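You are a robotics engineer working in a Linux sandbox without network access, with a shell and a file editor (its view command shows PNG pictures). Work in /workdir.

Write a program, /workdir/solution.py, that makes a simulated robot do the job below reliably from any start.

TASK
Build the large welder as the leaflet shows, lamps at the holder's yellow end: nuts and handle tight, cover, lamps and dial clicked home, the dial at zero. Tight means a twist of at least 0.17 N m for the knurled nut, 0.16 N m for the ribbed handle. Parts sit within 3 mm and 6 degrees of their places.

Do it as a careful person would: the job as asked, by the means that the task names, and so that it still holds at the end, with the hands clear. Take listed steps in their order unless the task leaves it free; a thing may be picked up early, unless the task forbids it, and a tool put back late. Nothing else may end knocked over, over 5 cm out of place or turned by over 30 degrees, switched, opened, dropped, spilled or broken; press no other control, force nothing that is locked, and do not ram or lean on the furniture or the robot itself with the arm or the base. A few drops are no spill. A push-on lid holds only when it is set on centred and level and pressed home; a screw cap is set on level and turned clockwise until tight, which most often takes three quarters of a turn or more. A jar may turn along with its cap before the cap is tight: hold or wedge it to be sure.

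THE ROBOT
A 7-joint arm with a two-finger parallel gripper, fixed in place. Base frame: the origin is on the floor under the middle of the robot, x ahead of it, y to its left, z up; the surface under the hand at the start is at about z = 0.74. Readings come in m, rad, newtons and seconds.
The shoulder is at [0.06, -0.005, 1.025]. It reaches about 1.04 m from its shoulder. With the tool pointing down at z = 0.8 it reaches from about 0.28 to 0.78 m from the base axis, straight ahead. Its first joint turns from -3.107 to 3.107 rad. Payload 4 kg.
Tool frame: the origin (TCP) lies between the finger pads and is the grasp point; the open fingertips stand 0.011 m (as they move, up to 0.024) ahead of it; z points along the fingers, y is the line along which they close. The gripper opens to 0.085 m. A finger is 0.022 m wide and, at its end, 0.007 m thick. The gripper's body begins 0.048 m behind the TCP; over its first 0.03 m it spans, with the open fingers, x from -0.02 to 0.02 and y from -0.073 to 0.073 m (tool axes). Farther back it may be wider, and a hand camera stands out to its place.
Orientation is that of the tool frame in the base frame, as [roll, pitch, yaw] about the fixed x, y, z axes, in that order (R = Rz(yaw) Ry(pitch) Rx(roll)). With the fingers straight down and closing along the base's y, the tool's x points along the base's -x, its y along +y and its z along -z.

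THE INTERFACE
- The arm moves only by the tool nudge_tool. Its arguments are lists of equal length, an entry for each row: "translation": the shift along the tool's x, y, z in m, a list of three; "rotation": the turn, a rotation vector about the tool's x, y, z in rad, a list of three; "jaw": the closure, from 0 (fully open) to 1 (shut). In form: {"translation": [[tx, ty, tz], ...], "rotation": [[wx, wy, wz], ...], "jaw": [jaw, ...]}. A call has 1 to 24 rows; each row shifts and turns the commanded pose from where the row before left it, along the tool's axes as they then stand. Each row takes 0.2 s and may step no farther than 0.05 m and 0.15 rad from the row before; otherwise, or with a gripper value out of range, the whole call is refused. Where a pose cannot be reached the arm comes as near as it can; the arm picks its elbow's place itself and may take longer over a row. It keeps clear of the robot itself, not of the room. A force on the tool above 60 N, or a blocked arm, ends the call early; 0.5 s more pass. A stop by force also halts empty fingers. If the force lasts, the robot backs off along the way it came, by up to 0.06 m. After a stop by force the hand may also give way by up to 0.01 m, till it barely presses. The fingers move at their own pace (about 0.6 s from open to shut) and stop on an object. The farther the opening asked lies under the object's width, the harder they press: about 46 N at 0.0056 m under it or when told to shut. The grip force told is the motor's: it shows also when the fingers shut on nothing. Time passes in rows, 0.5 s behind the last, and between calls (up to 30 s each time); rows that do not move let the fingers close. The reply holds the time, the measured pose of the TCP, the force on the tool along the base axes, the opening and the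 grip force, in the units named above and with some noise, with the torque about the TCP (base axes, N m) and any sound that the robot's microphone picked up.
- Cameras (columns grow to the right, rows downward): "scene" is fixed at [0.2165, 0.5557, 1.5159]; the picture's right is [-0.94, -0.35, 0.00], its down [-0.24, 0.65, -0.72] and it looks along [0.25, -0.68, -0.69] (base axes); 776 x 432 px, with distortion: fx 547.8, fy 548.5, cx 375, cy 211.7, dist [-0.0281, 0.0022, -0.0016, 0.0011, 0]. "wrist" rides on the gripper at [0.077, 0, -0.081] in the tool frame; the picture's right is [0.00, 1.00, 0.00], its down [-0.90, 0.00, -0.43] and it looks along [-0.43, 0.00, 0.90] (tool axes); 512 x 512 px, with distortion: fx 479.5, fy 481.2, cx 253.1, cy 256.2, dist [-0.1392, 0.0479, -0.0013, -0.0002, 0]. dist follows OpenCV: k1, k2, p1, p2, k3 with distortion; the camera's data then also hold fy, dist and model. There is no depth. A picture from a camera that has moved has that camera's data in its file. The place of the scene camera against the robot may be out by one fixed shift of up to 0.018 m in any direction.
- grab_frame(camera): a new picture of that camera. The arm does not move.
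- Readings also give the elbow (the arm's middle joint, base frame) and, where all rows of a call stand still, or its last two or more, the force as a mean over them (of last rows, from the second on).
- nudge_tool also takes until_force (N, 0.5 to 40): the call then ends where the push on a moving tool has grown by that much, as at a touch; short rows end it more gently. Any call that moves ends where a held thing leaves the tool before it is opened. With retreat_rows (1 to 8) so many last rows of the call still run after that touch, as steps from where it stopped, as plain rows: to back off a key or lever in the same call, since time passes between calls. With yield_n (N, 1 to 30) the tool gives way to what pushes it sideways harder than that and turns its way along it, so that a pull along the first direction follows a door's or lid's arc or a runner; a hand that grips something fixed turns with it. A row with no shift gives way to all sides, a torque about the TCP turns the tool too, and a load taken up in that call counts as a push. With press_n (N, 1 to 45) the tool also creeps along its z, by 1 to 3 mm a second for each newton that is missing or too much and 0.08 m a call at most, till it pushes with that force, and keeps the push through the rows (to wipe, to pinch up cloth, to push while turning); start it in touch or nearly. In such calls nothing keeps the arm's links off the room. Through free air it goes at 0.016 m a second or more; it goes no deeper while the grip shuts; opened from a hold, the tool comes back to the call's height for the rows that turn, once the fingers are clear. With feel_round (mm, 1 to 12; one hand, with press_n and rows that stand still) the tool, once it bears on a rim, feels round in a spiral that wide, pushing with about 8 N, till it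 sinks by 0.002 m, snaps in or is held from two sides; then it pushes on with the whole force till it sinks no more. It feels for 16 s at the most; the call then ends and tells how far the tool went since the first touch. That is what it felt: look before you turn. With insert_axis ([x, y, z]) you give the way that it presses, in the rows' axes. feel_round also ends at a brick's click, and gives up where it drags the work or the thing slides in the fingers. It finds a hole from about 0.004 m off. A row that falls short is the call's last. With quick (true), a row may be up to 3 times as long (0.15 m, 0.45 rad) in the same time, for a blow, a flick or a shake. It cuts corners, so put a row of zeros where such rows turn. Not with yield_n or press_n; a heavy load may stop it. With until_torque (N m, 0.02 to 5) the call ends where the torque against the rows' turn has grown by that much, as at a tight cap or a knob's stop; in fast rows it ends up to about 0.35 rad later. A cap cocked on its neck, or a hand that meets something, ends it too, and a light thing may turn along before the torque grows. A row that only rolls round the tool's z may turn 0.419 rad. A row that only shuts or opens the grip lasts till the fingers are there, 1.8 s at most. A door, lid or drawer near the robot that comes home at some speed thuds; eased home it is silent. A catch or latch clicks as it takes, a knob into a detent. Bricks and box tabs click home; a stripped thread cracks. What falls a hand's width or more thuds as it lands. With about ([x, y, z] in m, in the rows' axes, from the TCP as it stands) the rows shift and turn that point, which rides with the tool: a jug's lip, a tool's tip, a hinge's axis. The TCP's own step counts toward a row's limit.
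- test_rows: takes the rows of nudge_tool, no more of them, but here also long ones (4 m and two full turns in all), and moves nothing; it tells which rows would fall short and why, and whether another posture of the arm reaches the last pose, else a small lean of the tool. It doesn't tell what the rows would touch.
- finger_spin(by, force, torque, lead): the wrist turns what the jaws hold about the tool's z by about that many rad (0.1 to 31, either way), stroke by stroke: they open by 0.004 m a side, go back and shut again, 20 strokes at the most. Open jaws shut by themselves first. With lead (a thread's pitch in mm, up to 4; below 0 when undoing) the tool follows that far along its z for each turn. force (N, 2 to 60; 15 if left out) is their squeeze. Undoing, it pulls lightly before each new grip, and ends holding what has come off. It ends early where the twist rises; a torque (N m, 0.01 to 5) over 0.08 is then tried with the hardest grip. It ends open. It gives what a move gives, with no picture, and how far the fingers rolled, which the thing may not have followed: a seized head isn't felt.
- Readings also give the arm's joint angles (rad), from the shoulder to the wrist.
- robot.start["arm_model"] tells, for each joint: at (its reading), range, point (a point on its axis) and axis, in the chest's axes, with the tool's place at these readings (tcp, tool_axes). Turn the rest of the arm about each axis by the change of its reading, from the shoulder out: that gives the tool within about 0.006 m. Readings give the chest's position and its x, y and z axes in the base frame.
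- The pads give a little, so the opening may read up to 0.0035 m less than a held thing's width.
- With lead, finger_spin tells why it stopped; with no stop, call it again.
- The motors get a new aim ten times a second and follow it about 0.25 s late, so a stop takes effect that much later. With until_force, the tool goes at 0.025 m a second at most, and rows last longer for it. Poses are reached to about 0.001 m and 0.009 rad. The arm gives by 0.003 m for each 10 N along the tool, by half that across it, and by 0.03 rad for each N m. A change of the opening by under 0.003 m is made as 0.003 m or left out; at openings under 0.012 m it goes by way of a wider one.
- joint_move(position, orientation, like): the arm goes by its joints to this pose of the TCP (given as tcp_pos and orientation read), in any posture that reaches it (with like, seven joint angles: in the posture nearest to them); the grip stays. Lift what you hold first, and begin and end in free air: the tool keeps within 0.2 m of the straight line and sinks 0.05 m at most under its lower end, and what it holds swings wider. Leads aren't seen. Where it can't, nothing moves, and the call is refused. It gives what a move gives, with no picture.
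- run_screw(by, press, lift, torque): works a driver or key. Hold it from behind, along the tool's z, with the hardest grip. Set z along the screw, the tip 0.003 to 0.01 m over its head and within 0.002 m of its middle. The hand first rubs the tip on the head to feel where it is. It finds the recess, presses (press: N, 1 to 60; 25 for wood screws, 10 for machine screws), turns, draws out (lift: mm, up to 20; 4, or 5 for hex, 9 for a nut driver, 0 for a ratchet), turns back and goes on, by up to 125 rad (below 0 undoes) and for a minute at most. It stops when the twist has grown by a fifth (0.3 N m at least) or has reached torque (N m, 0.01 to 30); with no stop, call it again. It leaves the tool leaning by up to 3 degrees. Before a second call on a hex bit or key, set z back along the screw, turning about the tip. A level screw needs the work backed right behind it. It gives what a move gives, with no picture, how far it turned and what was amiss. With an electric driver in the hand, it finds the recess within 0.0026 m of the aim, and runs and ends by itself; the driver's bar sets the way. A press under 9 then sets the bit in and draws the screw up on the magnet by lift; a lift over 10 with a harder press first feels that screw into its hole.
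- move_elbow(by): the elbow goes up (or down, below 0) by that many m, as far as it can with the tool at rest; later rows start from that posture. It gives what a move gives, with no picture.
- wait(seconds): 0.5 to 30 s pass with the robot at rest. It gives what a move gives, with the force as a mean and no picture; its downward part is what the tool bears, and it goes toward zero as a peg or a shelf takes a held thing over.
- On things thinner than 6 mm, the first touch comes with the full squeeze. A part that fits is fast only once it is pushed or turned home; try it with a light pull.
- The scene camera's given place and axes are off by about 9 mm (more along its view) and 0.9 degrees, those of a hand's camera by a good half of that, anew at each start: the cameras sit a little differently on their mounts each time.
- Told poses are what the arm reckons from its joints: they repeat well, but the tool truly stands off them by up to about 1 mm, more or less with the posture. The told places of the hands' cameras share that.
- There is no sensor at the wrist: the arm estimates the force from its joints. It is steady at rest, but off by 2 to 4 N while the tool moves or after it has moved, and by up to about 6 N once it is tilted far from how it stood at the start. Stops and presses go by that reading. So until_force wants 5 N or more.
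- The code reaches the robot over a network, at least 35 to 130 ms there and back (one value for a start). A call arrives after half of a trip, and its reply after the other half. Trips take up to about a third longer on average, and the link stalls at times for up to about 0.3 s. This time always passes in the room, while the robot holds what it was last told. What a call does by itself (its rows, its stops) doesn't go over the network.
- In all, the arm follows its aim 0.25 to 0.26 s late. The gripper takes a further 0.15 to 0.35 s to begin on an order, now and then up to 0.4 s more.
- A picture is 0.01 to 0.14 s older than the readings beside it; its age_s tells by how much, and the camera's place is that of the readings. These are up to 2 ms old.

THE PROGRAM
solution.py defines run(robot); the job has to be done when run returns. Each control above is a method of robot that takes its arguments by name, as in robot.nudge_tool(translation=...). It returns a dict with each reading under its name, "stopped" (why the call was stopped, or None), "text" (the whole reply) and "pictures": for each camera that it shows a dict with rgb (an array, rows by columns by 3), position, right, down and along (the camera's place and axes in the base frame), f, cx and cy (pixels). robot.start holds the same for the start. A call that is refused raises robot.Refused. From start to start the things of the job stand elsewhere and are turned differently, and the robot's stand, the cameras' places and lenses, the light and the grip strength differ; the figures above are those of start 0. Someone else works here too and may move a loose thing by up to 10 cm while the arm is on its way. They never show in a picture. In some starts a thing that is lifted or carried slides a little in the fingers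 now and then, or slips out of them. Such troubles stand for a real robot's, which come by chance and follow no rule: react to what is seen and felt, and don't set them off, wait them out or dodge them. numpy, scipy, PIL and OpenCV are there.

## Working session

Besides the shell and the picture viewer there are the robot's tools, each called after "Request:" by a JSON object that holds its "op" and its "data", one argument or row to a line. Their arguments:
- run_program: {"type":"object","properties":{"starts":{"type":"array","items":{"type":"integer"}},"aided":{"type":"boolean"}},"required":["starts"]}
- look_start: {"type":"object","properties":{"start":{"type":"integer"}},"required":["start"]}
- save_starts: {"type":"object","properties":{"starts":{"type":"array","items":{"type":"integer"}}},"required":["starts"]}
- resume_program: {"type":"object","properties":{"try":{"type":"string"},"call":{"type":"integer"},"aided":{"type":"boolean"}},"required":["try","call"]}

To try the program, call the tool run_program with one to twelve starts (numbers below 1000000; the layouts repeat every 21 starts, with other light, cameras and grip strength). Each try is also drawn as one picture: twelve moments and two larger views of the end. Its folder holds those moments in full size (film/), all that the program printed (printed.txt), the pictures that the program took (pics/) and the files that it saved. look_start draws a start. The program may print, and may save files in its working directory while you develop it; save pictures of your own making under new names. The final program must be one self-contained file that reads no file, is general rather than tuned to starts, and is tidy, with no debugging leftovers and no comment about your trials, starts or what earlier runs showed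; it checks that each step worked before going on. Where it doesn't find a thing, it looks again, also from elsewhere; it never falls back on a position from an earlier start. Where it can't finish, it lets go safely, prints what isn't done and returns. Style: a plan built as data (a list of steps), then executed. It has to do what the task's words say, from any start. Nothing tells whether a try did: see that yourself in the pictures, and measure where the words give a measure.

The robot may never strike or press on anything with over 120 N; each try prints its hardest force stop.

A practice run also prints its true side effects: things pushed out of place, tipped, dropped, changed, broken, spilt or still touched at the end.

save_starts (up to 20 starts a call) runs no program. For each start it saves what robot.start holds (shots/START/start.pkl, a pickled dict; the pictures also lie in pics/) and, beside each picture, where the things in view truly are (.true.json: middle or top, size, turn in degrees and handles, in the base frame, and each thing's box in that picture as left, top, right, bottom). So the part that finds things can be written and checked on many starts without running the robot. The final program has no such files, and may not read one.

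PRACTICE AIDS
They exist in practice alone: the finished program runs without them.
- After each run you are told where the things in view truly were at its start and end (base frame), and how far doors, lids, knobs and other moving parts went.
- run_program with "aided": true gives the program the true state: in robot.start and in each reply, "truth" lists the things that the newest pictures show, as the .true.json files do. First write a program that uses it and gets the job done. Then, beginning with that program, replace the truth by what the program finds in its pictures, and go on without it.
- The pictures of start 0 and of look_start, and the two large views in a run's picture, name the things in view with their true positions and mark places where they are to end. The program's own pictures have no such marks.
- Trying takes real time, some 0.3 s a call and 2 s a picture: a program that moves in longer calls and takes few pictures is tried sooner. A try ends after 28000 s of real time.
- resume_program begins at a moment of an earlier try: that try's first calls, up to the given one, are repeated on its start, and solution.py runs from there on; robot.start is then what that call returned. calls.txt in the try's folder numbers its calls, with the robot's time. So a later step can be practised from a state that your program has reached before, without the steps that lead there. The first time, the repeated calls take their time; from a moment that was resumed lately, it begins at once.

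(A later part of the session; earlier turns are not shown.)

```bash
cd /workdir; sed -n 396,407p runs/021_start24/calls.txt | cut -c1-400; cat dev/tr.py; cd dev;  python3 tr.py 021_24 nut 360 440 | cut -c1-200
```

```text
396 641.1 s nudge_tool
397 641.2 s grab_frame
398 642.4 s nudge_tool
399 645.0 s nudge_tool
400 645.0 s grab_frame
401 707.8 s finger_spin
402 778.9 s finger_spin
403 849.5 s finger_spin
404 920.5 s finger_spin
405 991.5 s finger_spin
406 1062.8 s finger_spin
407 1064.2 s nudge_tool
# tr.py RUN_START name [from to]: the truth of a thing through a run (changes only)
import pickle,sys
run=sys.argv[1].replace('_','_start'); a,b=(int(sys.argv[3]),int(sys.argv[4])) if len(sys.argv)>3 else (0,9999)
T=pickle.load(open(f'/workdir/runs/{run}/truth.pkl','rb')); last=None; out=[]
for c,tr in T:
    k=[(*[round(1000*x) for x in t['centre']],t.get('yaw'),t.get('tilt')) for t in tr if sys.argv[2] in t['name']]
    if k and k!=last and a<=c<=b: out.append('%d:%s'%(c,str(k).replace(' ','').replace('.0','')[1:-1])); last=k
print(' '.join(out))
360:(442,-457,746,-81,0),(660,-542,746,-84,0) 369:(442,-458,747,-81,0),(660,-542,746,-84,0) 371:(441,-457,777,-81,0),(660,-542,746,-84,0) 391:(472,-429,747,-10,180),(660,-542,746,-84,0) 393:(472,-429,
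```

```bash
cd /workdir/dev; for s in 24 25 32; do python3 tr.py 021_$s nut 290 470 | cut -c1-1500; echo; done; cat v.py; grep -n "NUT = " -A4 ../src/p1_geo.py
```

```text
290:(442,-457,746,-81,0),(660,-542,746,-84,0) 369:(442,-458,747,-81,0),(660,-542,746,-84,0) 371:(441,-457,777,-81,0),(660,-542,746,-84,0) 391:(472,-429,747,-10,180),(660,-542,746,-84,0) 393:(472,-429,777,-10,180),(660,-542,746,-84,0) 394:(551,-134,899,20,180),(660,-542,746,-84,0) 396:(551,-135,891,20,180),(660,-542,746,-84,0) 398:(550,-134,887,20,180),(660,-542,746,-84,0) 399:(551,-134,874,20,180),(660,-542,746,-84,0) 401:(551,-134,872,-180,180),(660,-542,746,-84,0) 402:(551,-134,872,1,180),(660,-542,746,-84,0) 403:(550,-134,872,-179,180),(660,-542,746,-84,0) 404:(549,-134,872,1,180),(660,-542,746,-84,0) 405:(550,-134,872,180,180),(660,-542,746,-84,0) 406:(550,-133,872,0,180),(660,-542,746,-84,0) 430:(549,-133,873,0,180),(660,-542,746,-84,0) 432:(549,-133,872,161,180),(660,-542,746,-84,0) 433:(549,-134,872,-19,180),(660,-542,746,-84,0) 434:(549,-134,872,162,180),(660,-542,746,-84,0) 435:(549,-134,872,-21,180),(660,-542,746,-84,0) 436:(550,-134,872,-44,180),(660,-542,746,-84,0) 437:(550,-135,872,-50,180),(660,-542,746,-84,0) 438:(550,-134,872,-49,180),(660,-542,746,-84,0) 461:(550,-134,873,-49,180),(660,-542,746,-84,0) 463:(550,-134,872,109,180),(660,-542,746,-84,0) 464:(549,-134,872,-72,180),(660,-542,746,-84,0) 465:(549,-133,872,107,180),(660,-542,746,-84,0) 466:(550,-133,872,106,180),(660,-542,746,-84,0) 467:(549,-134,872,106,180),(660,-542,746,-84,0) 469:(550,-133,872,106,180),(660,-542,746,-84,0)

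290:(584,-581,746,-152,0),(519,-453,746,10,0) 301:(585,-581,747,-152,0),(519,-453,746,10,0) 303:(585,-580,776,-152,0),(519,-453,746,10,0) 304:(421,-333,750,-127,90),(519,-453,746,10,0) 323:(422,-332,750,-127,90),(519,-453,746,10,0) 325:(422,-332,780,-127,90),(519,-453,746,10,0) 326:(410,-320,770,-90,92),(519,-453,746,10,0) 328:(410,-320,757,-90,92),(519,-453,746,10,0) 329:(410,-321,751,-90,92),(519,-453,746,10,0) 330:(410,-321,750,-90,90),(519,-453,746,10,0) 343:(409,-320,781,-90,90),(519,-453,746,10,0) 344:(446,-321,775,119,152),(519,-453,746,10,0) 345:(410,-320,766,150,178),(519,-453,746,10,0) 347:(410,-320,752,150,178),(519,-453,746,10,0) 348:(410,-320,747,150,178),(519,-453,746,10,0) 349:(410,-320,746,150,180),(519,-453,746,10,0) 362:(410,-320,747,150,180),(519,-453,746,10,0) 364:(410,-320,777,150,180),(519,-453,746,10,0) 365:(551,-185,899,180,180),(519,-453,746,10,0) 367:(551,-184,891,180,180),(519,-453,746,10,0) 369:(551,-185,887,180,180),(519,-453,746,10,0) 370:(551,-184,873,180,180),(519,-453,746,10,0) 372:(551,-184,872,-34,180),(519,-453,746,10,0) 373:(549,-185,872,145,180),(519,-453,746,10,0) 374:(550,-184,872,-41,180),(519,-453,746,10,0) 378:(551,-183,872,-42,180),(519,-453,746,10,0) 395:(550,-183,872,114,180),(519,-453,746,10,0) 396:(549,-183,872,-72,180),(519,-453,746,10,0) 397:(549,-184,872,109,180),(519,-453,746,10,0) 398:(549,-184,872,101,180),(519,-453,746,10,0) 399:(550,-184,872,-73,180),(519,-453,746,10,0) 400:(550,-184,872,-74,180),(519,-453,746,10,0) 424:

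290:(495,-480,746,-109,0),(553,-591,746,68,0) 300:(495,-480,746,-109,0),(553,-591,747,64,0) 302:(495,-480,746,-109,0),(553,-591,777,64,0) 303:(495,-480,746,-109,0),(528,-565,746,59,0) 322:(495,-480,746,-109,0),(529,-565,747,58,1) 324:(495,-480,746,-109,0),(528,-565,777,58,1) 325:(495,-480,746,-109,0),(370,-370,766,58,1) 327:(495,-480,746,-109,0),(370,-370,753,58,1) 328:(495,-480,746,-109,0),(370,-370,747,58,1) 329:(495,-480,746,-109,0),(370,-370,746,58,0) 340:(495,-480,746,-109,0),(370,-370,747,61,0) 342:(495,-480,746,-109,0),(370,-370,776,61,0) 343:(495,-480,746,-109,0),(550,-134,899,91,0) 345:(495,-480,746,-109,0),(550,-134,892,91,0) 347:(495,-480,746,-109,0),(550,-134,888,91,0) 348:(495,-480,746,-109,0),(551,-134,878,91,1) 351:(495,-480,746,-109,0),(550,-133,876,-108,0) 352:(495,-480,746,-109,0),(550,-133,873,73,0) 353:(495,-480,746,-109,0),(550,-133,872,79,0) 368:(496,-480,747,-109,0),(550,-133,872,79,0) 370:(495,-481,777,-109,0),(550,-133,872,79,0) 371:(557,-303,746,-105,0),(550,-133,872,79,0) 390:(557,-303,747,-105,0),(550,-133,872,79,0) 392:(557,-303,776,-105,0),(550,-133,872,79,0) 393:(370,-370,767,-75,0),(550,-133,872,79,0) 395:(370,-370,753,-75,0),(550,-133,872,79,0) 396:(371,-371,747,-75,0),(550,-133,872,79,0) 397:(370,-371,746,-75,0),(550,-133,872,79,0) 408:(370,-371,747,-75,0),(550,-133,872,79,0) 410:(370,-371,777,-75,0),(550,-133,872,79,0) 411:(308,-379,750,-2,90),(550,-133,872,79,0) 430:(308,-379,751,-1,90),(550,-133,872,79,0) 432:(308,-379,781,-1,90),(550,-133

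# v.py run:call[:k] ... [-z zoom] [-c cx,cy,half] [-n cols] [-r raw]
from off import *
import argparse
a=argparse.ArgumentParser(); a.add_argument('items',nargs='+'); a.add_argument('-s',type=int,default=400); a.add_argument('-c',default='272,300,230'); a.add_argument('-n',type=int,default=3); a.add_argument('-r',action='store_true'); a.add_argument('-k',default=None)
a=a.parse_args(); cx,cy,h=map(int,a.c.split(',')); ims=[]; R={}
for it in a.items:
    name,calls=it.split(':'); r=R.setdefault(name,Run(name.replace('_','_start')))
    if '-' in calls: cs=r.calls(*map(int,calls.split('-')))
    else: cs=[int(c) for c in calls.split(',')]
    for c in cs:
        v=r.view(c); T=r.things(c,1)
        if a.k:
            t=min([t for t in T if a.k in t.kind.name],key=lambda t:norm(v.project(t.centre)-272)); cx,cy=v.project(t.centre); h=1.4*t.shape.radius*FOCAL/norm(t.centre-v.eye)
        k=a.s/2/h; im=cv2.warpAffine(v.rgb[:,:,::-1],np.array([[k,0,a.s/2-k*cx],[0,k,a.s/2-k*cy]]),(a.s,a.s),flags=cv2.INTER_CUBIC); im=(255*(im/255.)**.7).astype(np.uint8)
        if not a.r:
            for t in T:
                for p in (v.project(edge_terms(t,v,1,[o for o in beside(t,T) if o is not t])[0])-(cx,cy))*k+a.s/2: cv2.circle(im,(int(p[0]*16),int(p[1]*16)),9,(255,0,255),-1,cv2.LINE_AA,4)
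        ims.append(txt(im,f'{name}:{c}'))
sheet(ims,min(a.n,len(ims)))
255:NUT = tube("knurled nut", 10.9, 12, 3.4, GOLD, hold=(9, 5.5))
256-THERMOSTAT = Kind("thermostat", Shape(
257-    slab(12.8, 11, 0, 15.4, BLACK), slab(14.4, 11.4, 15.4, 16.2, GREY), rod(2.6, 16.2, 38, SHINY),
258-    rod(4.85, 16.2, 18.1, SHINY), patch(-11.5, 11.5, -9.7, -7.3, 16.2, GREY),
259-    *[box(12.8, 16.4, 6.1 * j - 2.4, 6.1 * j + 2.4, 5.6, 6.6, GOLD) for j in SIDES]),
```

```bash
cd /workdir; cat src/p1_geo.py
```

```text
"""Builds the large pipe welder as its leaflet shows.

Every part is a small model of boxes and rods. The hand camera is calibrated against the
holder and the fingers, the parts are found and measured by fitting their models to its
pictures, and PLAN is then carried out step by step, each step being checked.
"""
import itertools
from dataclasses import dataclass
from functools import cached_property, lru_cache, partial

import cv2
import numpy as np
from scipy.optimize import least_squares
from scipy.spatial.transform import Rotation

MM = 1e-3
PI = np.pi
TABLE = 0.74
X, Y, Z = np.eye(3)
inv = np.linalg.inv
norm = np.linalg.norm


# ---------------------------------------------------------------- poses

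def pose(position=(0, 0, 0), rotation=np.eye(3)):
    T = np.eye(4)
    T[:3, :3], T[:3, 3] = rotation, position
    return T


def turn(vector):
    return pose(rotation=cv2.Rodrigues(np.array(vector, float))[0])


def rotvec(T):
    return Rotation.from_matrix(T[:3, :3]).as_rotvec()


def place(T, points):
    return np.asarray(points) @ T[:3, :3].T + T[:3, 3]


def twisted(T, twist, centre):
    """T shifted by twist[:3] and turned about centre by twist[3:]."""
    return pose(centre + twist[:3]) @ turn(twist[3:]) @ pose(-centre) @ T


def apart(A, B):
    """Distance and angle between two poses."""
    return norm(A[:3, 3] - B[:3, 3]), norm(rotvec(inv(A) @ B))


def wrap(angle):
    return (angle + PI) % (2 * PI) - PI


def heading(vector):
    return np.arctan2(vector[1], vector[0])


def outward(angle):
    return np.array([np.cos(angle), np.sin(angle), 0.0])


def spread(low, high, step):
    """Middles of the equal pieces, none longer than step, that fill an interval."""
    count = max(1, int(np.ceil((high - low) / step)))
    return low + (np.arange(count) + 0.5) * (high - low) / count


def grid(*axes):
    return np.stack(np.meshgrid(*axes, indexing="ij"), -1).reshape(-1, len(axes))


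# ---------------------------------------------------------------- shapes

(BENCH, BLUE, GOLD, GREEN, RED, BLACK, WHITE, GREY, WOOD, SHINY, HOLE, PAPER, GLEAM) = COLOURS = range(13)


def box(x0, x1, y0, y1, z0, z1, colour):
    return x0, x1, y0, y1, z0, z1, False, colour


def slab(x, y, z0, z1, colour):
    return box(-x, x, -y, y, z0, z1, colour)


def rod(radius, z0, z1, colour, x=0.0, y=0.0):
    return x - radius, x + radius, y - radius, y + radius, z0, z1, True, colour


def spot(radius, z, colour=HOLE, x=0.0, y=0.0):
    """A hole or a round mark in a top face."""
    return rod(radius, z - 0.5, z, colour, x, y)


def patch(x0, x1, y0, y1, z, colour=HOLE):
    """A slot or a straight mark in a top face."""
    return box(x0, x1, y0, y1, z - 0.5, z, colour)


def pocket(x0, x1, y):
    """The walls round a pocket of the flange."""
    w, z = 1.5, (7.8, 11.5, BLACK)
    return (box(x0 - w, x0, -y - w, y + w, *z), box(x1, x1 + w, -y - w, y + w, *z),
            box(x0 - w, x1 + w, y, y + w, *z), box(x0 - w, x1 + w, -y - w, -y, *z))


class Shape:
    """Boxes and upright rods, given in mm. Where faces coincide, the later solid shows."""

    def __init__(self, *solids):
        table = np.array(solids, float)
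        self.low, self.high = table[:, 0:6:2] * MM, table[:, 1:6:2] * MM
        self.middle, self.half = (self.high + self.low) / 2, (self.high - self.low) / 2
        self.round, self.colour = table[:, 6] > 0, table[:, 7].astype(int)
        self.corners = grid(*zip(self.low.min(0), self.high.max(0)))
        self.centre = self.corners.mean(0)
        self.radius = norm(self.corners[0] - self.centre)
        self.spacing = np.clip(self.radius / 20, 1.0 * MM, 8 * MM)

    @cached_property
    def rims(self):
        """Points on the edges that don't depend on the point of view, with their tangents."""
        return [np.vstack(column) for column in zip(*self._rims())]

    def _rims(self):
        for middle, half, is_round in zip(self.middle, self.half, self.round):
            if is_round:
                angles = spread(0, 2 * PI, min(0.5, self.spacing / half[0]))
                ring = np.c_[np.cos(angles), np.sin(angles), 0 * angles]
                for side in (-1, 1):
                    yield middle + (ring + side * Z) * half, np.cross(Z, ring)
                continue
            for axis in np.flatnonzero(half > 1.2 * MM):
                steps = [[-h, h] for h in half]
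                steps[axis] = spread(0.8 * MM - half[axis], half[axis] - 0.8 * MM, self.spacing)
                points = middle + grid(*steps)
                yield points, np.tile(np.eye(3)[axis], (len(points), 1))

    @cached_property
    def wires(self):
        """Points that cage the shape, close enough together for finding collisions."""
        points = [np.zeros((0, 3))]
        for middle, half, is_round in zip(self.middle, self.half, self.round):
            lines = [np.linspace(-h, h, 2 + int(h / max(2 * MM, self.radius / 40))) for h in half]
            if is_round:
                ring = np.array([outward(a) for a in spread(0, 2 * PI, 0.53)]) * half
                points += [middle + ring + z * Z for z in lines[2]]
                continue
            for axis in range(3):
                points.append(middle + grid(*(lines[k] if k == axis else (-half[k], half[k]) for k in range(3))))
        return np.vstack(points)

    def edges(self, eye):
        """Points on the edges and outlines as seen from eye, with their tangents."""
        points, tangents = [self.rims[0]], [self.rims[1]]
        for index in np.flatnonzero(self.round & (self.half[:, 2] > 1.2 * MM)):
            middle, (radius, _, reach) = self.middle[index], self.half[index]
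            sight = (eye - middle)[:2]
            if norm(sight) > 1.5 * radius:
                heights = spread(0.8 * MM - reach, reach - 0.8 * MM, self.spacing)
                for side in (-1, 1):
                    angle = heading(sight) + side * np.arccos(radius / norm(sight))
                    points.append(middle + radius * outward(angle) + np.outer(heights, Z))
                    tangents.append(np.tile(Z, (len(heights), 1)))
        return np.vstack(points), np.vstack(tangents)

    def cast(self, origin, rays, shrink=0.0):
        """How far each ray goes to the first solid (inf where it misses), and which that is."""
        half = np.maximum(self.half - shrink, 1e-6)
        start = ((origin[..., None, :] - self.middle) / half).T.astype(np.float32)
        start = start.reshape(3, len(half), -1)
        way = (rays[:, None, :] / half).T.astype(np.float32) + np.float32(1e-9)
        centre, width = -start / way, abs(1 / way)
        if self.round.any():
            (sx, sy), (wx, wy) = start[:2, self.round], way[:2, self.round]
            square = wx * wx + wy * wy
            centre[:2, self.round] = -(sx * wx + sy * wy) / square
            width[:2, self.round] = np.sqrt(np.maximum(square - (sx * wy - sy * wx) ** 2, 0)) / square
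        enter, leave = (centre - width).max(0), (centre + width).min(0)
        enter = np.where((enter < leave) & (leave > 0), enter, np.inf)
        enter *= 1 - 2e-5 * np.arange(len(half), dtype=np.float32)[:, None]
        return enter.min(0), enter.argmin(0)

    def distance(self, points):
        """Distance of points from the shape (below zero inside)."""
        offset = abs(points[:, None, :] - self.middle)
        offset[:, self.round, 0] = norm(offset[:, self.round, :2], axis=2)
        offset[:, self.round, 1] = 0
        offset -= self.half
        return (norm(np.maximum(offset, 0), axis=2) + np.minimum(offset.max(2), 0)).min(1)


SIDES = (-1, 1)
STUD = 56.0


@dataclass(eq=False)
class Kind:
    """A kind of thing. Its frame has the origin under its middle, z up as it is fitted and
    x away from the holder's yellow end."""
    name: str
    shape: Shape
    count: int = 1
    same: int = 1       # turns about z in which it is the same; 0 for a round thing
    alike: int = 1      # turns about z in which it looks much the same
    rests: tuple = (0,)  # leans about y, in degrees, in which it stands or lies unless it has fallen
    ends: int = 1       # 2 where it is the same upside down
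    echoes: tuple = ()  # shifts (mm) by which a fit may be out and still look fair
    hold: tuple = ()    # mm: height of the gripping point, how far the tips may pass it, widths across y and x


def lamp(name, colour):
    return Kind(name, Shape(rod(4.15, 0, 9.1, BLACK), rod(7.8, 9.1, 11.9, SHINY), rod(7.6, 9.1, 22.7, colour),
                            rod(5, 22.7, 24, colour)), same=0, rests=(90, 0, 180), hold=(18, 6, 15.6))


def tube(name, radius, height, bore, colour, hold):
    return Kind(name, Shape(rod(radius, 0, height, colour), spot(bore, height, SHINY)),
                count=2, same=0, ends=2, hold=(*hold, 2 * radius))


HOLDER = Kind("holder", Shape(
    slab(97.9, 33.8, 0, 5.6, BLUE), box(-67.8, 78.1, -19.9, 19.9, 5.6, 35.9, BLUE),
    box(-78.1, -67.8, -19.9, 19.9, 5.6, 35.9, GOLD), patch(-67.3, 67.3, -10.8, 10.8, 35.9, BLUE),
    *[rod(5.4, 5.6, 8.8, SHINY, 88 * i, 21.9 * j) for i in SIDES for j in SIDES]), alike=2)
LEAFLET = Kind("leaflet", Shape(box(0, 3, -210, 210, 0, 297, PAPER)), rests=(30,),
               echoes=tuple(5 * k * Y for k in range(-6, 7)))
STAND = Kind("leaflet's stand", Shape(box(3, 192, -213, 213, 0, 3, PAPER)))
RACK = Kind("rack", Shape(
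    slab(114.8, 18, 0, 23.7, WOOD), *[spot(r, 23.7, HOLE, 48 * i - 96) for i, r in enumerate((6.7, 6.7, 4.7, 5.2, 5.2))]),
    alike=2)
PLATE = Kind("heating plate", Shape(
    slab(65.9, 10.05, 0, 69.9, GREY), spot(4.35, 69.9), *[spot(6.4, 69.9, HOLE, 27 * i) for i in SIDES],
    *[rod(r, low, high, SHINY, STUD * i) for r, low, high in ((2.9, 69.9, 109.8), (2.9, 109.8, 128.5), (2, 128.5, 129.6))
      for i in SIDES]), same=2, hold=(64, 16, 20))
PROBE = Kind("temperature probe", Shape(
    rod(3.7, 0, 31.8, GOLD), rod(6, 31.8, 47, RED), rod(1.8, 47, 50.2, GOLD)), same=0, hold=(42, 8, 12.2))
HEATER = Kind("cartridge heater", Shape(
    rod(5.8, 0, 47.8, SHINY), rod(8.2, 47.8, 63.1, WHITE), rod(1.75, 63.1, 66.3, GOLD)),
    count=2, same=0, hold=(58, 8, 16.4))
CERAMIC = tube("ceramic spacer", 9, 23.4, 3.4, WHITE, hold=(18, 12))
SHIELD = Kind("heat shield", Shape(
    slab(69.9, 23.9, 13.6, 14.8, GREY), *[box(-69.9, 69.9, 23.3 * j - 0.6, 23.3 * j + 0.6, 0, 13.6, SHINY) for j in SIDES],
    patch(-35.8, 35.8, -4.8, 4.8, 14.8), *[spot(3.6, 14.8, HOLE, STUD * i) for i in SIDES]),
    same=2, hold=(11, 8, 48))
SPACER = tube("short spacer", 8.7, 13.8, 4.2, BLACK, hold=(10, 7))
FLANGE = Kind("mounting flange", Shape(
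    slab(75, 28.85, 0, 7.8, BLACK), *[spot(3.85, 7.8, HOLE, STUD * i) for i in SIDES],
    *pocket(-40.9, -12.9, 12), *pocket(-8, 42, 16.55),
    *[box(67 * i - 2.8, 67 * i + 2.8, 21.9 * j - 2.8, 21.9 * j + 2.8, 7.8, 14.7, BLACK) for i in SIDES for j in SIDES]),
    alike=2, hold=(6, 5, 58))
NUT = tube("knurled nut", 10.9, 12, 3.4, GOLD, hold=(9, 5.5))
THERMOSTAT = Kind("thermostat", Shape(
    slab(12.8, 11, 0, 15.4, BLACK), slab(14.4, 11.4, 15.4, 16.2, GREY), rod(2.6, 16.2, 38, SHINY),
    rod(4.85, 16.2, 18.1, SHINY), patch(-11.5, 11.5, -9.7, -7.3, 16.2, GREY),
    *[box(12.8, 16.4, 6.1 * j - 2.4, 6.1 * j + 2.4, 5.6, 6.6, GOLD) for j in SIDES]),
    alike=4, hold=(14, 8, 23, 29.5))
COOLER = Kind("cooler", Shape(
    box(-23.6, 16.5, -15.5, 15.5, 0, 13.5, SHINY), box(-23.6, 16.5, -15.5, 15.5, 13.5, 14.2, GREY),
    box(16.5, 22.5, -4.2, 4.2, 0, 12.9, SHINY), *[box(x, x + 1.4, -15.5, 15.5, 0, 13.5, SHINY) for x in (18.3, 22.5)],
    *[patch(x, x + 1.4, -15.5, 15.5, 13.5, GLEAM) for x in (18.3, 22.5)]),
    alike=4, echoes=tuple(3.5 * k * X for k in (-2, -1, 1, 2)), hold=(11, 6, 31, 48))
COVER = Kind("cover", Shape(
    slab(74.8, 28.9, 0, 28, GREEN), spot(11, 28, WHITE, -59, -14), spot(11, 28, RED, -59, 14),
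    *[spot(r, 28, colour, -59, 14 * j) for r, colour in ((6.75, GREEN), (4.5, HOLE)) for j in SIDES],
    spot(4.8, 28, HOLE, -26.9), rod(3.9, 28, 39.3, SHINY, 24)), alike=2, hold=(20, 13, 58))
DIAL = Kind("dial", Shape(rod(12.8, 0, 14.9, BLACK), rod(12.05, 14.9, 16, BLACK), patch(-1.4, 1.4, -12.6, -0.7, 16.3, WHITE)),
            alike=24, hold=(12, 9, 25.6))
WHITE_LAMP, RED_LAMP = lamp("white lamp", WHITE), lamp("red lamp", RED)
HANDLE = Kind("handle", Shape(
    rod(16.8, 0, 90.6, GREEN), rod(15, 90.6, 93, GREEN), rod(3.9, 0, 0.5, GREEN),
    *[spot(16.8, 13.3 + 12 * k, GREEN) for k in range(6)]), same=0, rests=(90, 0, 180), hold=(56, 16, 33.8))

# The order of looking for things: a small one could be taken for a piece of a larger one.
GROUPS = ((LEAFLET, RACK), (COVER, PLATE, FLANGE, SHIELD, HANDLE), (COOLER, THERMOSTAT, HEATER, PROBE),
          (DIAL, NUT, SPACER, CERAMIC, RED_LAMP, WHITE_LAMP))


@dataclass(eq=False)
class Thing:
    """One thing of a kind, where it is taken to be."""
    kind: Kind
    pose: np.ndarray
    score: float = 0.0
    loose: bool = True

    @property
    def shape(self):
        return self.kind.shape

    @property
    def centre(self):
        return place(self.pose, self.shape.centre)

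    @property
    def fallen(self):
        return all(abs(np.arccos(np.clip(self.pose[2, 2], -1, 1)) - np.radians(lean)) > 0.12 for lean in self.kind.rests)

    def cast(self, origin, rays, shrink=0.0):
        return self.shape.cast(place(inv(self.pose), origin), rays @ self.pose[:3, :3], shrink)

    def distance(self, points):
        return self.shape.distance(place(inv(self.pose), points))


def resting(kind, fallen=False, floor=TABLE):
    """The poses in which a kind rests, its centre over the origin: as usual, or on any face."""
    attitudes = [turn(np.radians(lean) * Y) for lean in kind.rests]
    if fallen:
        sides = [turn(PI / 2 * Y) @ turn(PI / 2 * k * Z) for k in range(4 // (kind.same or 4))]
        attitudes = [np.eye(4), *sides] + [turn(PI * Y)] * (kind.ends == 1)
    return [pose(place(T, kind.shape.centre) * [-1, -1, 0] + (floor - place(T, kind.shape.corners)[:, 2].min()) * Z) @ T
            for T in attitudes]


def gap(one, other, enough):
    """The distance between two things, or enough where they are farther apart than that."""
    for a, b in ((one, other), (other, one)):
        if a.distance([b.centre])[0] > b.shape.radius + enough:
            return enough
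    for a, b in ((one, other), (other, one)):
        points = place(inv(a.pose) @ b.pose, b.shape.wires)
        points = points[((points > a.shape.corners[0] - enough) & (points < a.shape.corners[-1] + enough)).all(1)]
        if len(points):
            enough = min(enough, a.shape.distance(points).min())
    return enough


def tip_ahead(width):
    """How far the fingertips stand ahead of the TCP at this opening."""
    return np.sqrt(0.05685 ** 2 - (width / 2 - 0.0053) ** 2) - 0.0323


# Boxes of a finger: x, y outward from its gripping face, z from its tip.
PADS = (-10.4, 11, 1.7, 6.85, -37, -2.9), (-10.4, 0, 0, 1.7, -37, -4.5), (-6, 6, 0, 1.7, -12, 0)
SHADE = (-12, 12, -0.7, 8, -39, 0.7), (-9, 9, 7, 17, -40, -6), (-15, 15, 3, 60, -62, -36)
BULK = ((-11, 11, 0, 7, -38, -3), (-9.7, 9.7, 0, 7, -4, -1.2), (-7.5, 7.5, 0, 7, -2, 0),
        (-8, 8, 7, 15, -38, -6), (-14, 14, 3, 24, -50, -30), (-20, 20, 3, 38, -70, -44))
PALM = Kind("palm", Shape(slab(20, 73, -85, -48, BLACK), rod(46, -150, -78, BLACK),
                          box(35, 100, -47, 47, -140, -70, BLACK), box(-63, -40, -28, 28, -125, -88, BLACK)))
WRIST = Kind("wrist", Shape(rod(48, -350, -150, WHITE)))


@lru_cache(200)
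def jaws(width, boxes):
    """Both fingers in the tool frame."""
    tip, inner = tip_ahead(width) / MM, width / 2 / MM
    return Kind("fingers", Shape(*[
        box(x0, x1, *sorted((side * (inner + y0), side * (inner + y1))), tip + z0, tip + z1, BLACK)
        for x0, x1, y0, y1, z0, z1 in boxes for side in SIDES]))
```

```bash
cd /workdir/dev; export OMP_NUM_THREADS=1 OPENBLAS_NUM_THREADS=1; grep grab ../runs/021_start24/calls.txt | awk '$1>360 && $1<400{printf "%s ",$1}'; python3 v.py 021_24:362,364,366,370 021_24:384,386,388,392 -k nut -r -n 4 -s 330
```

```text
362 364 366 370 376 378 380 382 384 386 388 392 395 397 
```

View /workdir/view/a.png

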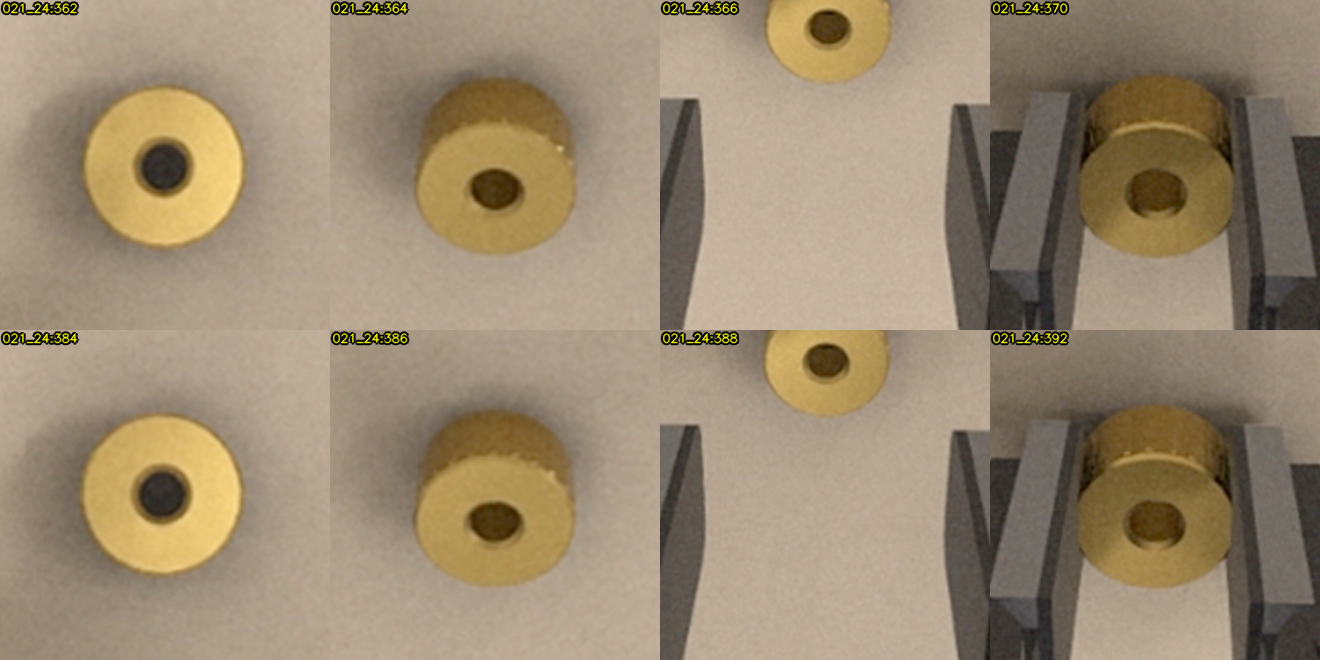

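```bash
cd /workdir; cat src/p2_see.py
```

```text
# ---------------------------------------------------------------- pictures

CAMERA = pose((0.0769, 0, -0.0813)) @ turn(-0.4446 * Y) @ turn(PI / 2 * Z)  # in the tool frame
SIZE, FOCAL = 544, 480.0
LENS = np.array([[FOCAL, 0, (SIZE - 1) / 2], [0, FOCAL, (SIZE - 1) / 2], [0, 0, 1]])

# Colours as (brightness, red less green, blue less green) in logarithms, relative to the
# bench top: label, mean, spread, weight.
PALETTE = (
    (BENCH, (-0.1, 0.0, 0.0), (0.2, 0.012, 0.02), 10),
    (BENCH, (-0.55, 0.005, -0.01), (0.2, 0.02, 0.035), 2),
    (BLUE, (-0.85, -0.5, 0.95), (0.35, 0.18, 0.2), 2),
    (GOLD, (-0.35, 0.14, -0.65), (0.35, 0.06, 0.25), 1),
    (GREEN, (-0.85, -1.7, -0.72), (0.35, 0.7, 0.18), 2),
    (RED, (-0.65, 1.15, 0.27), (0.3, 0.35, 0.1), 1),
    (BLACK, (-0.78, -0.1, 0.22), (0.22, 0.022, 0.04), 1),
    (BLACK, (-1.55, -0.02, 0.07), (0.35, 0.06, 0.09), 2),
    (WHITE, (0.4, -0.075, 0.135), (0.13, 0.016, 0.024), 0.5),
    (WHITE, (-0.08, -0.042, 0.088), (0.2, 0.018, 0.03), 0.5),
    (GREY, (0.2, -0.11, 0.21), (0.26, 0.02, 0.026), 1),
    (WOOD, (-0.27, 0.13, -0.11), (0.14, 0.025, 0.035), 0.5),
    (WOOD, (-1.0, 0.16, -0.12), (0.25, 0.035, 0.045), 0.5),
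)

# How well a pixel's label (column) suits a model's colour (row).
SUITS = np.eye(len(COLOURS), dtype=np.float32)
SUITS[WHITE, [GREY, BENCH]] = 0.5, 0.3
SUITS[GREY, WHITE] = 0.7
SUITS[GLEAM, [GREY, WHITE]] = 1
SUITS[SHINY, [GREY, WHITE, BLACK, BENCH, GOLD]] = 1, 1, 0.8, 0.7, 0.5
SUITS[HOLE, [BLACK, BENCH, WOOD]] = 1, 0.5, 0.5
SUITS[PAPER, [WHITE, GREY, BLACK, BLUE, GREEN, RED, GOLD]] = 1, 1, 0.6, 0.6, 0.6, 0.6, 0.6


def tones(rgb):
    light = np.log(cv2.GaussianBlur(rgb.astype(np.float32), (0, 0), 0.7) + 8)
    return cv2.transform(light, np.array([[1 / 3, 1 / 3, 1 / 3], [1, -1, 0], [0, -1, 1]]))


def bench_tone(rgb):
    """The colour of the bench top, which fills most of a picture of the work."""
    tone = tones(rgb)[::4, ::4].reshape(-1, 3)
    tan = (tone[:, 0] > 4) & (abs(tone[:, 1] - 0.14) < 0.16) & (abs(tone[:, 2] + 0.25) < 0.18)
    return np.median(tone[tan] if tan.any() else tone, axis=0)


def classify(rgb, bench):
    tone = cv2.split(tones(rgb) - bench)
    best = np.full(rgb.shape[:2], np.inf, np.float32)
    labels = np.zeros(rgb.shape[:2], np.uint8)
    for label, mean, width, weight in PALETTE:
        misfit = sum(np.square((t - m) / w) for t, m, w in zip(tone, mean, width))
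        cost = (misfit + 6) * float(np.prod(width) / weight) ** 0.22
        labels[cost < best] = label
        best = np.minimum(best, cost)
    return labels


def camera_pose(picture):
    axes = np.c_[picture["right"], picture["down"], picture["along"]]
    return pose(picture["position"], Rotation.from_matrix(axes).as_matrix())


def lens_of(picture):
    matrix = [[picture["f"], 0, picture["cx"]], [0, picture.get("fy", picture["f"]), picture["cy"]], [0, 0, 1]]
    return np.array(matrix, float), np.array(picture.get("dist", [0] * 5), float)


class View:
    """A picture of the hand camera with its distortion taken out."""

    def __init__(self, picture, tool, width, bench, mount):
        maps = cv2.initUndistortRectifyMap(*lens_of(picture), None, LENS, (SIZE, SIZE), cv2.CV_32FC1)
        rows, columns = picture["rgb"].shape[:2]
        self.rgb = cv2.remap(picture["rgb"], *maps, cv2.INTER_CUBIC, borderMode=cv2.BORDER_REPLICATE)
        self.inside = (maps[0] > 2) & (maps[0] < columns - 3) & (maps[1] > 2) & (maps[1] < rows - 3)
        self.labels = classify(self.rgb, bench)
        self.tool, self.width, self.told = tool, width, tool @ CAMERA
        self.fingers = Thing(jaws(width, PADS), tool)
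        self.remount(mount)

    def remount(self, mount):
        self.pose = self.told @ mount
        self.eye = self.pose[:3, 3]
        self.open = self.inside.copy()
        hand = Thing(jaws(self.width, SHADE), self.tool)
        for low, high in zip(hand.shape.low, hand.shape.high):
            outline = cv2.convexHull(np.rint(self.project(place(hand.pose, grid(*zip(low, high))))).astype(np.int32))
            cv2.fillConvexPoly(self.open.view(np.uint8), outline, 0)
        self.free = self.open.copy()

    def project(self, points):
        local = (points - self.eye) @ self.pose[:3, :3]
        return FOCAL * local[..., :2] / np.maximum(local[..., 2:], 0.01) + LENS[:2, 2]

    def rays(self, pixels):
        return np.c_[(pixels - LENS[:2, 2]) / FOCAL, np.ones(len(pixels))] @ self.pose[:3, :3].T

    def shows(self, points, mask=None):
        pixels = np.rint(self.project(points)).astype(int)
        u, v = np.clip(pixels, 0, SIZE - 1).T
        return (self.open if mask is None else mask)[v, u] & (pixels[:, 0] == u) & (pixels[:, 1] == v)

    def draw(self, thing, others=(), cells=48):
        """The thing's colours on a window of the picture (-1 beside it, -2 where others show
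        there, -3 where they hide it), and that window."""
        outline = self.project(place(thing.pose, thing.shape.corners))
        low, high = np.clip(outline.min(0), 0, SIZE), np.clip(outline.max(0), 0, SIZE)
        step = max(1, round(np.sqrt(np.prod(high - low)) / cells))
        low, high = np.clip([low - 3 * step - 3, high + 3 * step + 3], 0, SIZE).astype(int)
        columns, rows = (np.arange(a, b, step) for a, b in zip(low, high))
        rays = self.rays(grid(rows, columns)[:, ::-1])
        depth, solid = thing.cast(self.eye, rays)
        colours = np.where(depth < np.inf, thing.shape.colour[solid], -1)
        for other in others:
            colours = np.where(other.cast(self.eye, rays)[0] < depth, -2 - (depth < np.inf), colours)
        return colours.reshape(len(rows), len(columns)), np.s_[low[1]:high[1]:step, low[0]:high[0]:step]

    def explain(self, thing):
        """Takes the pixels that a known thing accounts for out of further searches."""
        colours, (rows, columns) = self.draw(thing, cells=110)
        window = np.s_[rows.start:rows.stop, columns.start:columns.stop]
        labels = self.labels[window]
        for colour in np.unique(colours[colours >= 0]):
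            area = cv2.resize(np.uint8(colours == colour), None, fx=rows.step, fy=rows.step,
                              interpolation=cv2.INTER_NEAREST)
            area = cv2.dilate(area, np.ones((rows.step + 4,) * 2, np.uint8))[:labels.shape[0], :labels.shape[1]]
            self.free[window] &= ~((area > 0) & (SUITS[colour, labels] > 0) & (labels != BENCH))


# ---------------------------------------------------------------- fitting models to pictures

LEAST_SCORE = 0.3


def edge_terms(thing, view, blur, others=()):
    """Matches the thing's visible edges with the picture's, within about blur pixels. Gives
    the edge points, pixels moved per metre moved, offsets in pixels and weights."""
    eye = place(inv(thing.pose), view.eye)
    points, tangents = thing.shape.edges(eye)
    world = place(thing.pose, points)
    keep = np.flatnonzero(view.shows(world, view.inside if thing is view.fingers else None))
    for cover in (thing, *others):
        if len(keep):
            keep = keep[cover.cast(view.eye, world[keep] - view.eye, 0.15 * MM)[0] > 0.999]
    if not len(keep):
        return np.zeros((0, 3)), np.zeros((0, 3)), np.zeros(0), np.zeros(0)
    world, sight = world[keep], world[keep] - view.eye
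    across = np.cross(sight, tangents[keep] @ thing.pose[:3, :3].T)
    normal = across @ view.pose[:3, :2]
    length = norm(normal, axis=1, keepdims=True) + 1e-9
    slopes = FOCAL * across / length / (sight @ view.pose[:3, 2:3])
    steps = np.arange(-2.5 * blur - 1.5, 2.5 * blur + 1.6, 0.5)
    probes = np.float32(view.project(world)[:, None] + (normal / length)[:, None] * steps[:, None])
    profile = np.float32(cv2.remap(view.rgb, probes[..., 0], probes[..., 1], cv2.INTER_CUBIC))
    contrast = norm(profile[:, 3:] - profile[:, :-3], axis=2) / ((profile[:, 3:] + profile[:, :-3]).mean(2) + 60)
    before, here, after = contrast[:, :-2], contrast[:, 1:-1], contrast[:, 2:]
    peak = (here > before) & (here >= after)
    offsets = steps[1:-4] + 0.75 + 0.25 * (after - before) / np.where(peak, 2 * here - before - after, 1)
    votes = peak * here ** 2 / (here ** 2 + 0.07 ** 2) * np.exp(-0.5 * (offsets / blur) ** 2)
    total = votes.sum(1)
    weights = total / (total + 0.15) * np.minimum(1, 3 * length[:, 0] / norm(sight, axis=1))
    return world, slopes, (votes * offsets).sum(1) / (total + 1e-9), weights


def jacobian(points, slopes, centre):
    return np.c_[slopes, np.cross(points - centre, slopes)]


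def slide(thing, rise=0.0):
    """Freedom of a thing at rest: likely twists (rows), in the base frame."""
    spins = thing.kind.same != 0 or abs(thing.pose[2, 2]) < 0.9
    tips = 0.06 * thing.fallen
    return np.diag([0.01, 0.01, max(rise, tips / 30), tips, tips, 0.2 * spins])


def fit(thing, views, freedom=None, others=(), blurs=(4, 3, 2, 1.5, 1, 0.8, 0.8)):
    """A copy of the thing, moved within its freedom till its edges lie on those seen."""
    freedom = slide(thing) if freedom is None else freedom
    moved, amounts = Thing(thing.kind, thing.pose), np.zeros(len(freedom))
    for blur in blurs:
        stiffness, pull = np.eye(len(freedom)), -amounts
        for view in views:
            points, slopes, offsets, weights = edge_terms(moved, view, blur, others)
            J = jacobian(points, slopes, moved.centre) @ freedom.T
            stiffness = stiffness + (J.T * weights) @ J / blur ** 2
            pull = pull + J.T @ (weights * offsets) / blur ** 2
        amounts = amounts + np.linalg.solve(stiffness, pull) * (1.4 if blur > 1 else 1)
        moved.pose = twisted(thing.pose, amounts @ freedom, thing.centre)
    return moved


def edge_score(thing, views, others=()):
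    """The share of the thing's visible edges that the pictures bear out."""
    weights = np.concatenate([edge_terms(thing, view, 0.8, others)[3] for view in views])
    return weights.sum() / (len(weights) + 5)


def colour_score(thing, views, others=()):
    """How well the thing's colours fill its outline, and how far they end there."""
    (counts, hits), margin, spill, total = np.zeros((2, len(COLOURS))), 1.0, 0.0, 1.0
    for view in views:
        colours, window = view.draw(thing, others)
        labels, free, within = view.labels[window], view.free[window], colours >= 0
        if not within.any():
            continue
        total += ((within + 0.5 * (colours == -3)) * view.open[window]).sum()
        counts += np.bincount(colours[within & free], minlength=len(COLOURS))
        hits += np.bincount(colours[within & free], SUITS[colours, labels][within & free], len(COLOURS))
        near, far = (cv2.dilate(np.uint8(within), np.ones((k, k), np.uint8)) > 0 for k in (3, 7))
        margin += (far & ~near & view.open[window]).sum()
        spill += (far & ~near & free & (colours == -1) & (labels != BENCH)).sum()
    weights = np.sqrt(counts) * np.where(np.isin(COLOURS, (SHINY, HOLE)), 0.4, 1)
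    filled = (weights * hits / (counts + 1e-9)).sum() / (weights.sum() + 1e-9)
    return filled * (1 - 0.8 * spill / margin) * min(1, 2.5 * counts.sum() / total)


def rate(thing, views, others=()):
    thing.score = 1.15 * colour_score(thing, views, others) * edge_score(thing, views, others) if views else 0.0
    return thing


def merit(thing, views, others=()):
    """The score, with a bonus for yellow where the model has brass: that tells two ends apart."""
    yellows = [np.zeros(10)]
    for view in views * (GOLD in thing.shape.colour and thing.kind.alike > 1):
        colours, window = view.draw(thing, others, cells=200)
        yellows.append(np.log(view.rgb[window][(colours == GOLD) & view.open[window]] + 8.0) @ (0.5, 0.5, -1) - 0.32)
    return rate(thing, views, others).score + np.clip(np.concatenate(yellows), -0.1, 0.5).mean()


def best_views(thing, views, most=4):
    """The views that show most of the thing, and largest."""
    probes = place(thing.pose, (thing.shape.corners + 2 * thing.shape.centre) / 3)
    worth = [view.shows(probes).mean() ** 2 / norm(view.eye - thing.centre) for view in views]
    return [views[i] for i in np.argsort(worth)[::-1][:most] if worth[i] > 0.3 * max(worth)]


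def plan_view(thing):
    """Sample points of a thing at the origin as seen from above, with colours and weights;
    those just outside it expect bare bench."""
    reach = place(thing.pose, thing.shape.corners)[:, :2].max(0)
    step = np.clip(np.sqrt(np.prod(reach)) / 4, 2 * MM, 10 * MM)
    inner = np.vstack([grid(*(spread(-r, r, step) for r in reach)), place(thing.pose, thing.shape.middle[0])[:2]])
    outer = grid(*(spread(-r - 1.2 * step, r + 1.2 * step, step) for r in reach))
    flat = np.vstack([inner, outer])
    depth, solid = thing.cast(np.c_[flat, np.full(len(flat), 2.0)], np.tile(-Z, (len(flat), 1)))
    hit = depth < np.inf
    top = np.flatnonzero(hit[:len(inner)])
    gaps = norm(flat[:, None] - flat[top], axis=2)
    rim = np.flatnonzero(~hit & (gaps.min(1) > 0.9 * step) & (gaps.min(1) < 1.9 * step))[::2]
    heights = 2.0 - depth[np.r_[top, top[gaps[rim].argmin(1)]]]
    colours = np.r_[thing.shape.colour[solid[top]], np.full(len(rim), BENCH)]
    weights = np.r_[np.full(len(top), 0.62 / len(top)), np.full(len(rim), 0.38 / len(rim))]
    return np.c_[flat[np.r_[top, rim]], heights], colours, weights


def scan(kind, rest, views, low, high, most):
    """The likeliest poses of a kind that rests in this way, its centre between two corners."""
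    points, colours, weights = plan_view(Thing(kind, rest))
    cell = max(2 * MM, kind.shape.radius / 40)
    rim = int(kind.shape.radius * 1.5 / cell) + 4
    columns, rows = np.ceil((high - low)[:2] / cell).astype(int)
    size = (columns + 2 * rim, rows + 2 * rim)
    codes = [np.where(view.free, view.labels, len(SUITS) + np.uint8(~view.open)) for view in views]
    layers = {}

    def layer(colour, level):
        if (colour, level) not in layers:
            plane = np.array([[cell, 0, low[0] - rim * cell], [0, cell, low[1] - rim * cell], [0, 0, level * 2 * cell], [0, 0, 1]])
            neutral = 1.0 if colour == BENCH else 0.33
            votes = np.uint8(100 * np.c_[np.r_[SUITS[colour], 0.2 * neutral, 0], [1] * len(SUITS) + [0.2, 0]])
            sums = np.zeros((size[1], size[0], 2), np.float32)
            for view, code in zip(views, codes):
                seen = cv2.warpPerspective(code, LENS @ (inv(view.pose) @ plane)[:3], size, borderValue=len(votes) - 1,
                                           flags=cv2.INTER_NEAREST | cv2.WARP_INVERSE_MAP)
                sums += cv2.LUT(cv2.merge([seen, seen]), np.resize(votes, (256, 1, 2)))
            layers[colour, level] = (sums[..., 0] + 30 * neutral) / (sums[..., 1] + 30)
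        return layers[colour, level]

    period = 2 * PI if abs(rest[2, 2]) < 0.9 else 2 * PI / (kind.same or np.inf)
    best, best_yaw = np.zeros((2, rows, columns), np.float32)
    for yaw in spread(0, period, np.clip(2.2 * cell / kind.shape.radius, 0.05, 0.4)):
        total = np.zeros_like(best)
        shifts = np.rint(place(turn(yaw * Z), points)[:, :2] / cell).astype(int) + rim
        for (i, j), height, colour, weight in zip(shifts, points[:, 2], colours, weights):
            cv2.scaleAdd(layer(colour, round(height / 2 / cell))[j:j + rows, i:i + columns], weight, total, total)
        best_yaw[total > best] = yaw
        best = np.maximum(best, total)
    found = []
    while len(found) < most and best.max() > 0.5:
        j, i = np.unravel_index(best.argmax(), best.shape)
        found.append(Thing(kind, pose((low[0] + i * cell, low[1] + j * cell, 0)) @ turn(best_yaw[j, i] * Z) @ rest, best[j, i]))
        cv2.circle(best, (int(i), int(j)), int(0.5 * kind.shape.radius / cell), 0, -1)
    return found


def floors(kind, low, high, known, fallen):
    """Heights at which a kind may rest between two corners, each with the corners of its area."""
    levels = [(TABLE + rise, low, high) for rise in ((0, 0.012) if kind.shape.radius < 0.035 else (0,))]
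    for thing in known * fallen:
        corners = place(thing.pose, thing.shape.corners)
        area = np.maximum(low, corners.min(0)), np.minimum(high, corners.max(0))
        if thing.pose[2, 2] > 0.99 and thing.shape.radius > 0.06 and min((area[1] - area[0])[:2]) > 0.005:
            widest = np.argsort(-thing.shape.half[:, :2].prod(1))[:1 + (thing.kind is HOLDER)]
            levels += [(thing.pose[2, 3] + top, *area) for top in thing.shape.high[widest, 2]]
    return levels


def search(kinds, views, low, high, known, fallen, least, options=()):
    """Finds one thing for each entry of kinds, with its centre between two corners. The best
    match is taken first and its pixels are then no longer free for the others."""
    options = list(options)
    for kind in dict.fromkeys(kinds):
        guesses = [guess for floor, *area in floors(kind, low, high, known, fallen) for rest in resting(kind, fallen, floor)
                   for guess in scan(kind, rest, views, *area, kinds.count(kind) + 1 + (floor == TABLE) * (2 + fallen * int(14 * norm(high - low))))]
        for guess in guesses:
            guess.score = colour_score(guess, best_views(guess, views, 2), beside(guess, known, 0.02))
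        for guess in sorted(guesses, key=lambda guess: -guess.score)[:8 + 8 * fallen]:
            if guess.score > 0.15:
                seen = settle(guess, views, beside(guess, known))
                options += [seen] * all(not sunk(seen, other) for other in known if other.kind is not RACK)
    wanted, found = list(kinds), []
    while options:
        best = max(options, key=lambda option: option.score - 0.08 * (option.fallen + floats(option, known)))
        if best.score < least:
            break
        found.append(best)
        wanted.remove(best.kind)
        for view in views:
            view.explain(best)
        options = [option for option in options if option.kind in wanted and not overlap(option, best)]
        for option in beside(best, options, 0.04):
            rate(option, best_views(option, views), beside(option, known + found))
    return found


def beside(thing, things, gap=0.08):
    return [other for other in things if other is not thing and other.distance([thing.centre])[0] < thing.shape.radius + gap]


def floats(thing, others):
    return headroom([thing]) > 0.004 and all(other.cast(thing.centre, -Z[None])[0][0] == np.inf for other in others)


def sunk(thing, other):
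    """Whether the other one is in the way of the plumb line through the thing."""
    half = thing.centre[2] - TABLE - headroom([thing])
    return other.cast(thing.centre + (half - 0.001) * Z, -Z[None])[0][0] < 2 * half - 0.006


def overlap(one, other):
    return min(one.distance([other.centre])[0], other.distance([one.centre])[0]) < 0


def variants(thing):
    """The poses that could be taken for this one: turned about z, or end for end."""
    kind, lying = thing.kind, abs(thing.pose[2, 2]) < 0.5
    axis, turns = (Z, 2) if lying else (Y, 2) if 180 in kind.rests else (Z, min(kind.alike, 2 if thing.fallen else 24))
    return [Thing(kind, twisted(thing.pose, np.r_[0, 0, 0, axis * 2 * PI * k / turns], thing.centre)) for k in range(turns)]


def settle(thing, views, others=(), rise=0.0005):
    """The best fit among a rough pose and its variants."""
    views = best_views(thing, views)
    freedom = slide(thing, 0.004 if len(views) > 1 and thing.shape.radius < 0.035 else rise)
    options = variants(thing)
    if len(options) > 4:
        options = variants(fit(thing, views, freedom, others))
        options = sorted(options, key=lambda option: -colour_score(option, views))[:2]
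    worth = partial(merit, views=views, others=others)
    options = sorted((fit(option, views, freedom, others) for option in options), key=worth)[-2:]
    guesses = [option.pose @ pose(shift * MM) for option in options for shift in thing.kind.echoes]
    if thing.fallen and options[-1].score > 0.4:
        guesses += [pose(height * Z) @ options[-1].pose for height in (0.005, 0.01)]
    echoes = [fit(Thing(thing.kind, guess), views, freedom, others) for guess in guesses]
    return max(options + echoes, key=worth) if echoes else options[-1]


LOOSE = np.diag([0.02] * 3 + [0.05] * 3)
LEEWAY = np.r_[0.006, 0.006, 0.01, [0.012] * 3, 0.02, 0.02, 0.001, 1e-4, 1e-4, 0.1]


def corrected(holder, errors):
    """The camera's mount and the holder, given six errors of each."""
    return twisted(np.eye(4), errors[:6], np.zeros(3)), Thing(HOLDER, twisted(holder.pose, errors[6:], holder.centre), loose=False)


def rough_errors(holder, views):
    """A first guess of those errors, from the holder as each view has it."""
    seen = []
    for view in views:
        for guess in scan(HOLDER, *resting(HOLDER), [view], holder.centre - 0.05, holder.centre + 0.05, 1):
            own = rate(fit(settle(guess, [view]), [view], LOOSE, blurs=(4, 4, 3, 3, 2, 2, 1, 1)), [view])
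            if own.score > 0.5:
                seen.append((view, view.project(place(own.pose, own.shape.corners))))

    def misfit(errors):
        mount, moved = corrected(holder, errors)
        local = [place(inv(view.told @ mount) @ moved.pose, moved.shape.corners) for view, _ in seen]
        offsets = [FOCAL * p[:, :2] / p[:, 2:] + LENS[:2, 2] - pixels for p, (_, pixels) in zip(local, seen)]
        return np.r_[np.ravel(offsets), errors / LEEWAY]

    return least_squares(misfit, np.zeros(12), x_scale=LEEWAY, loss="soft_l1").x


def fine_errors(holder, views, errors):
    """Improves the errors by the edges of holder and fingers; also gives how well these then agree."""
    for blur in (4, 4, 3, 3, 2, 2, 1.5, 1.5, 1, 1, 0.8, 0.8, 0.8):
        mount, moved = corrected(holder, errors)
        stiffness, pull, agreement = np.diag(LEEWAY ** -2.0), -errors / LEEWAY ** 2, 0.0
        for view in views:
            view.remount(mount)
            for thing in (moved, view.fingers):
                points, slopes, offsets, weights = edge_terms(thing, view, blur)
                camera = -jacobian(place(inv(view.pose), points), slopes @ view.pose[:3, :3], 0)
                J = np.c_[camera, (thing is moved) * jacobian(points, slopes, holder.centre)]
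                stiffness = stiffness + (J.T * weights) @ J / blur ** 2
                pull = pull + J.T @ (weights * offsets) / blur ** 2
                agreement += weights.sum()
        errors = errors + np.linalg.solve(stiffness, pull) * (1.4 if blur > 1 else 1)
    return errors, agreement


def calibrate(holder, views):
    """Fits the camera's place on the hand and the holder's on the bench together. The fingers
    have several edges side by side, so that is tried with the camera swung a little to each side."""
    best = fine_errors(holder, views, rough_errors(holder, views))
    for reach in (0.004, 0.0025, 0.0015):
        for x, y, z in reach * np.vstack([np.eye(3), -np.eye(3)]):
            other = fine_errors(holder, views, best[0] + np.r_[x, y, z / 2, y / 0.3, -x / 0.3, [0] * 7])
            other[1] > best[1] + 20 and log("calib", round(best[1]), round(other[1]))  #DEV
            best = max(best, other, key=lambda option: option[1])
    return corrected(holder, best[0])
```

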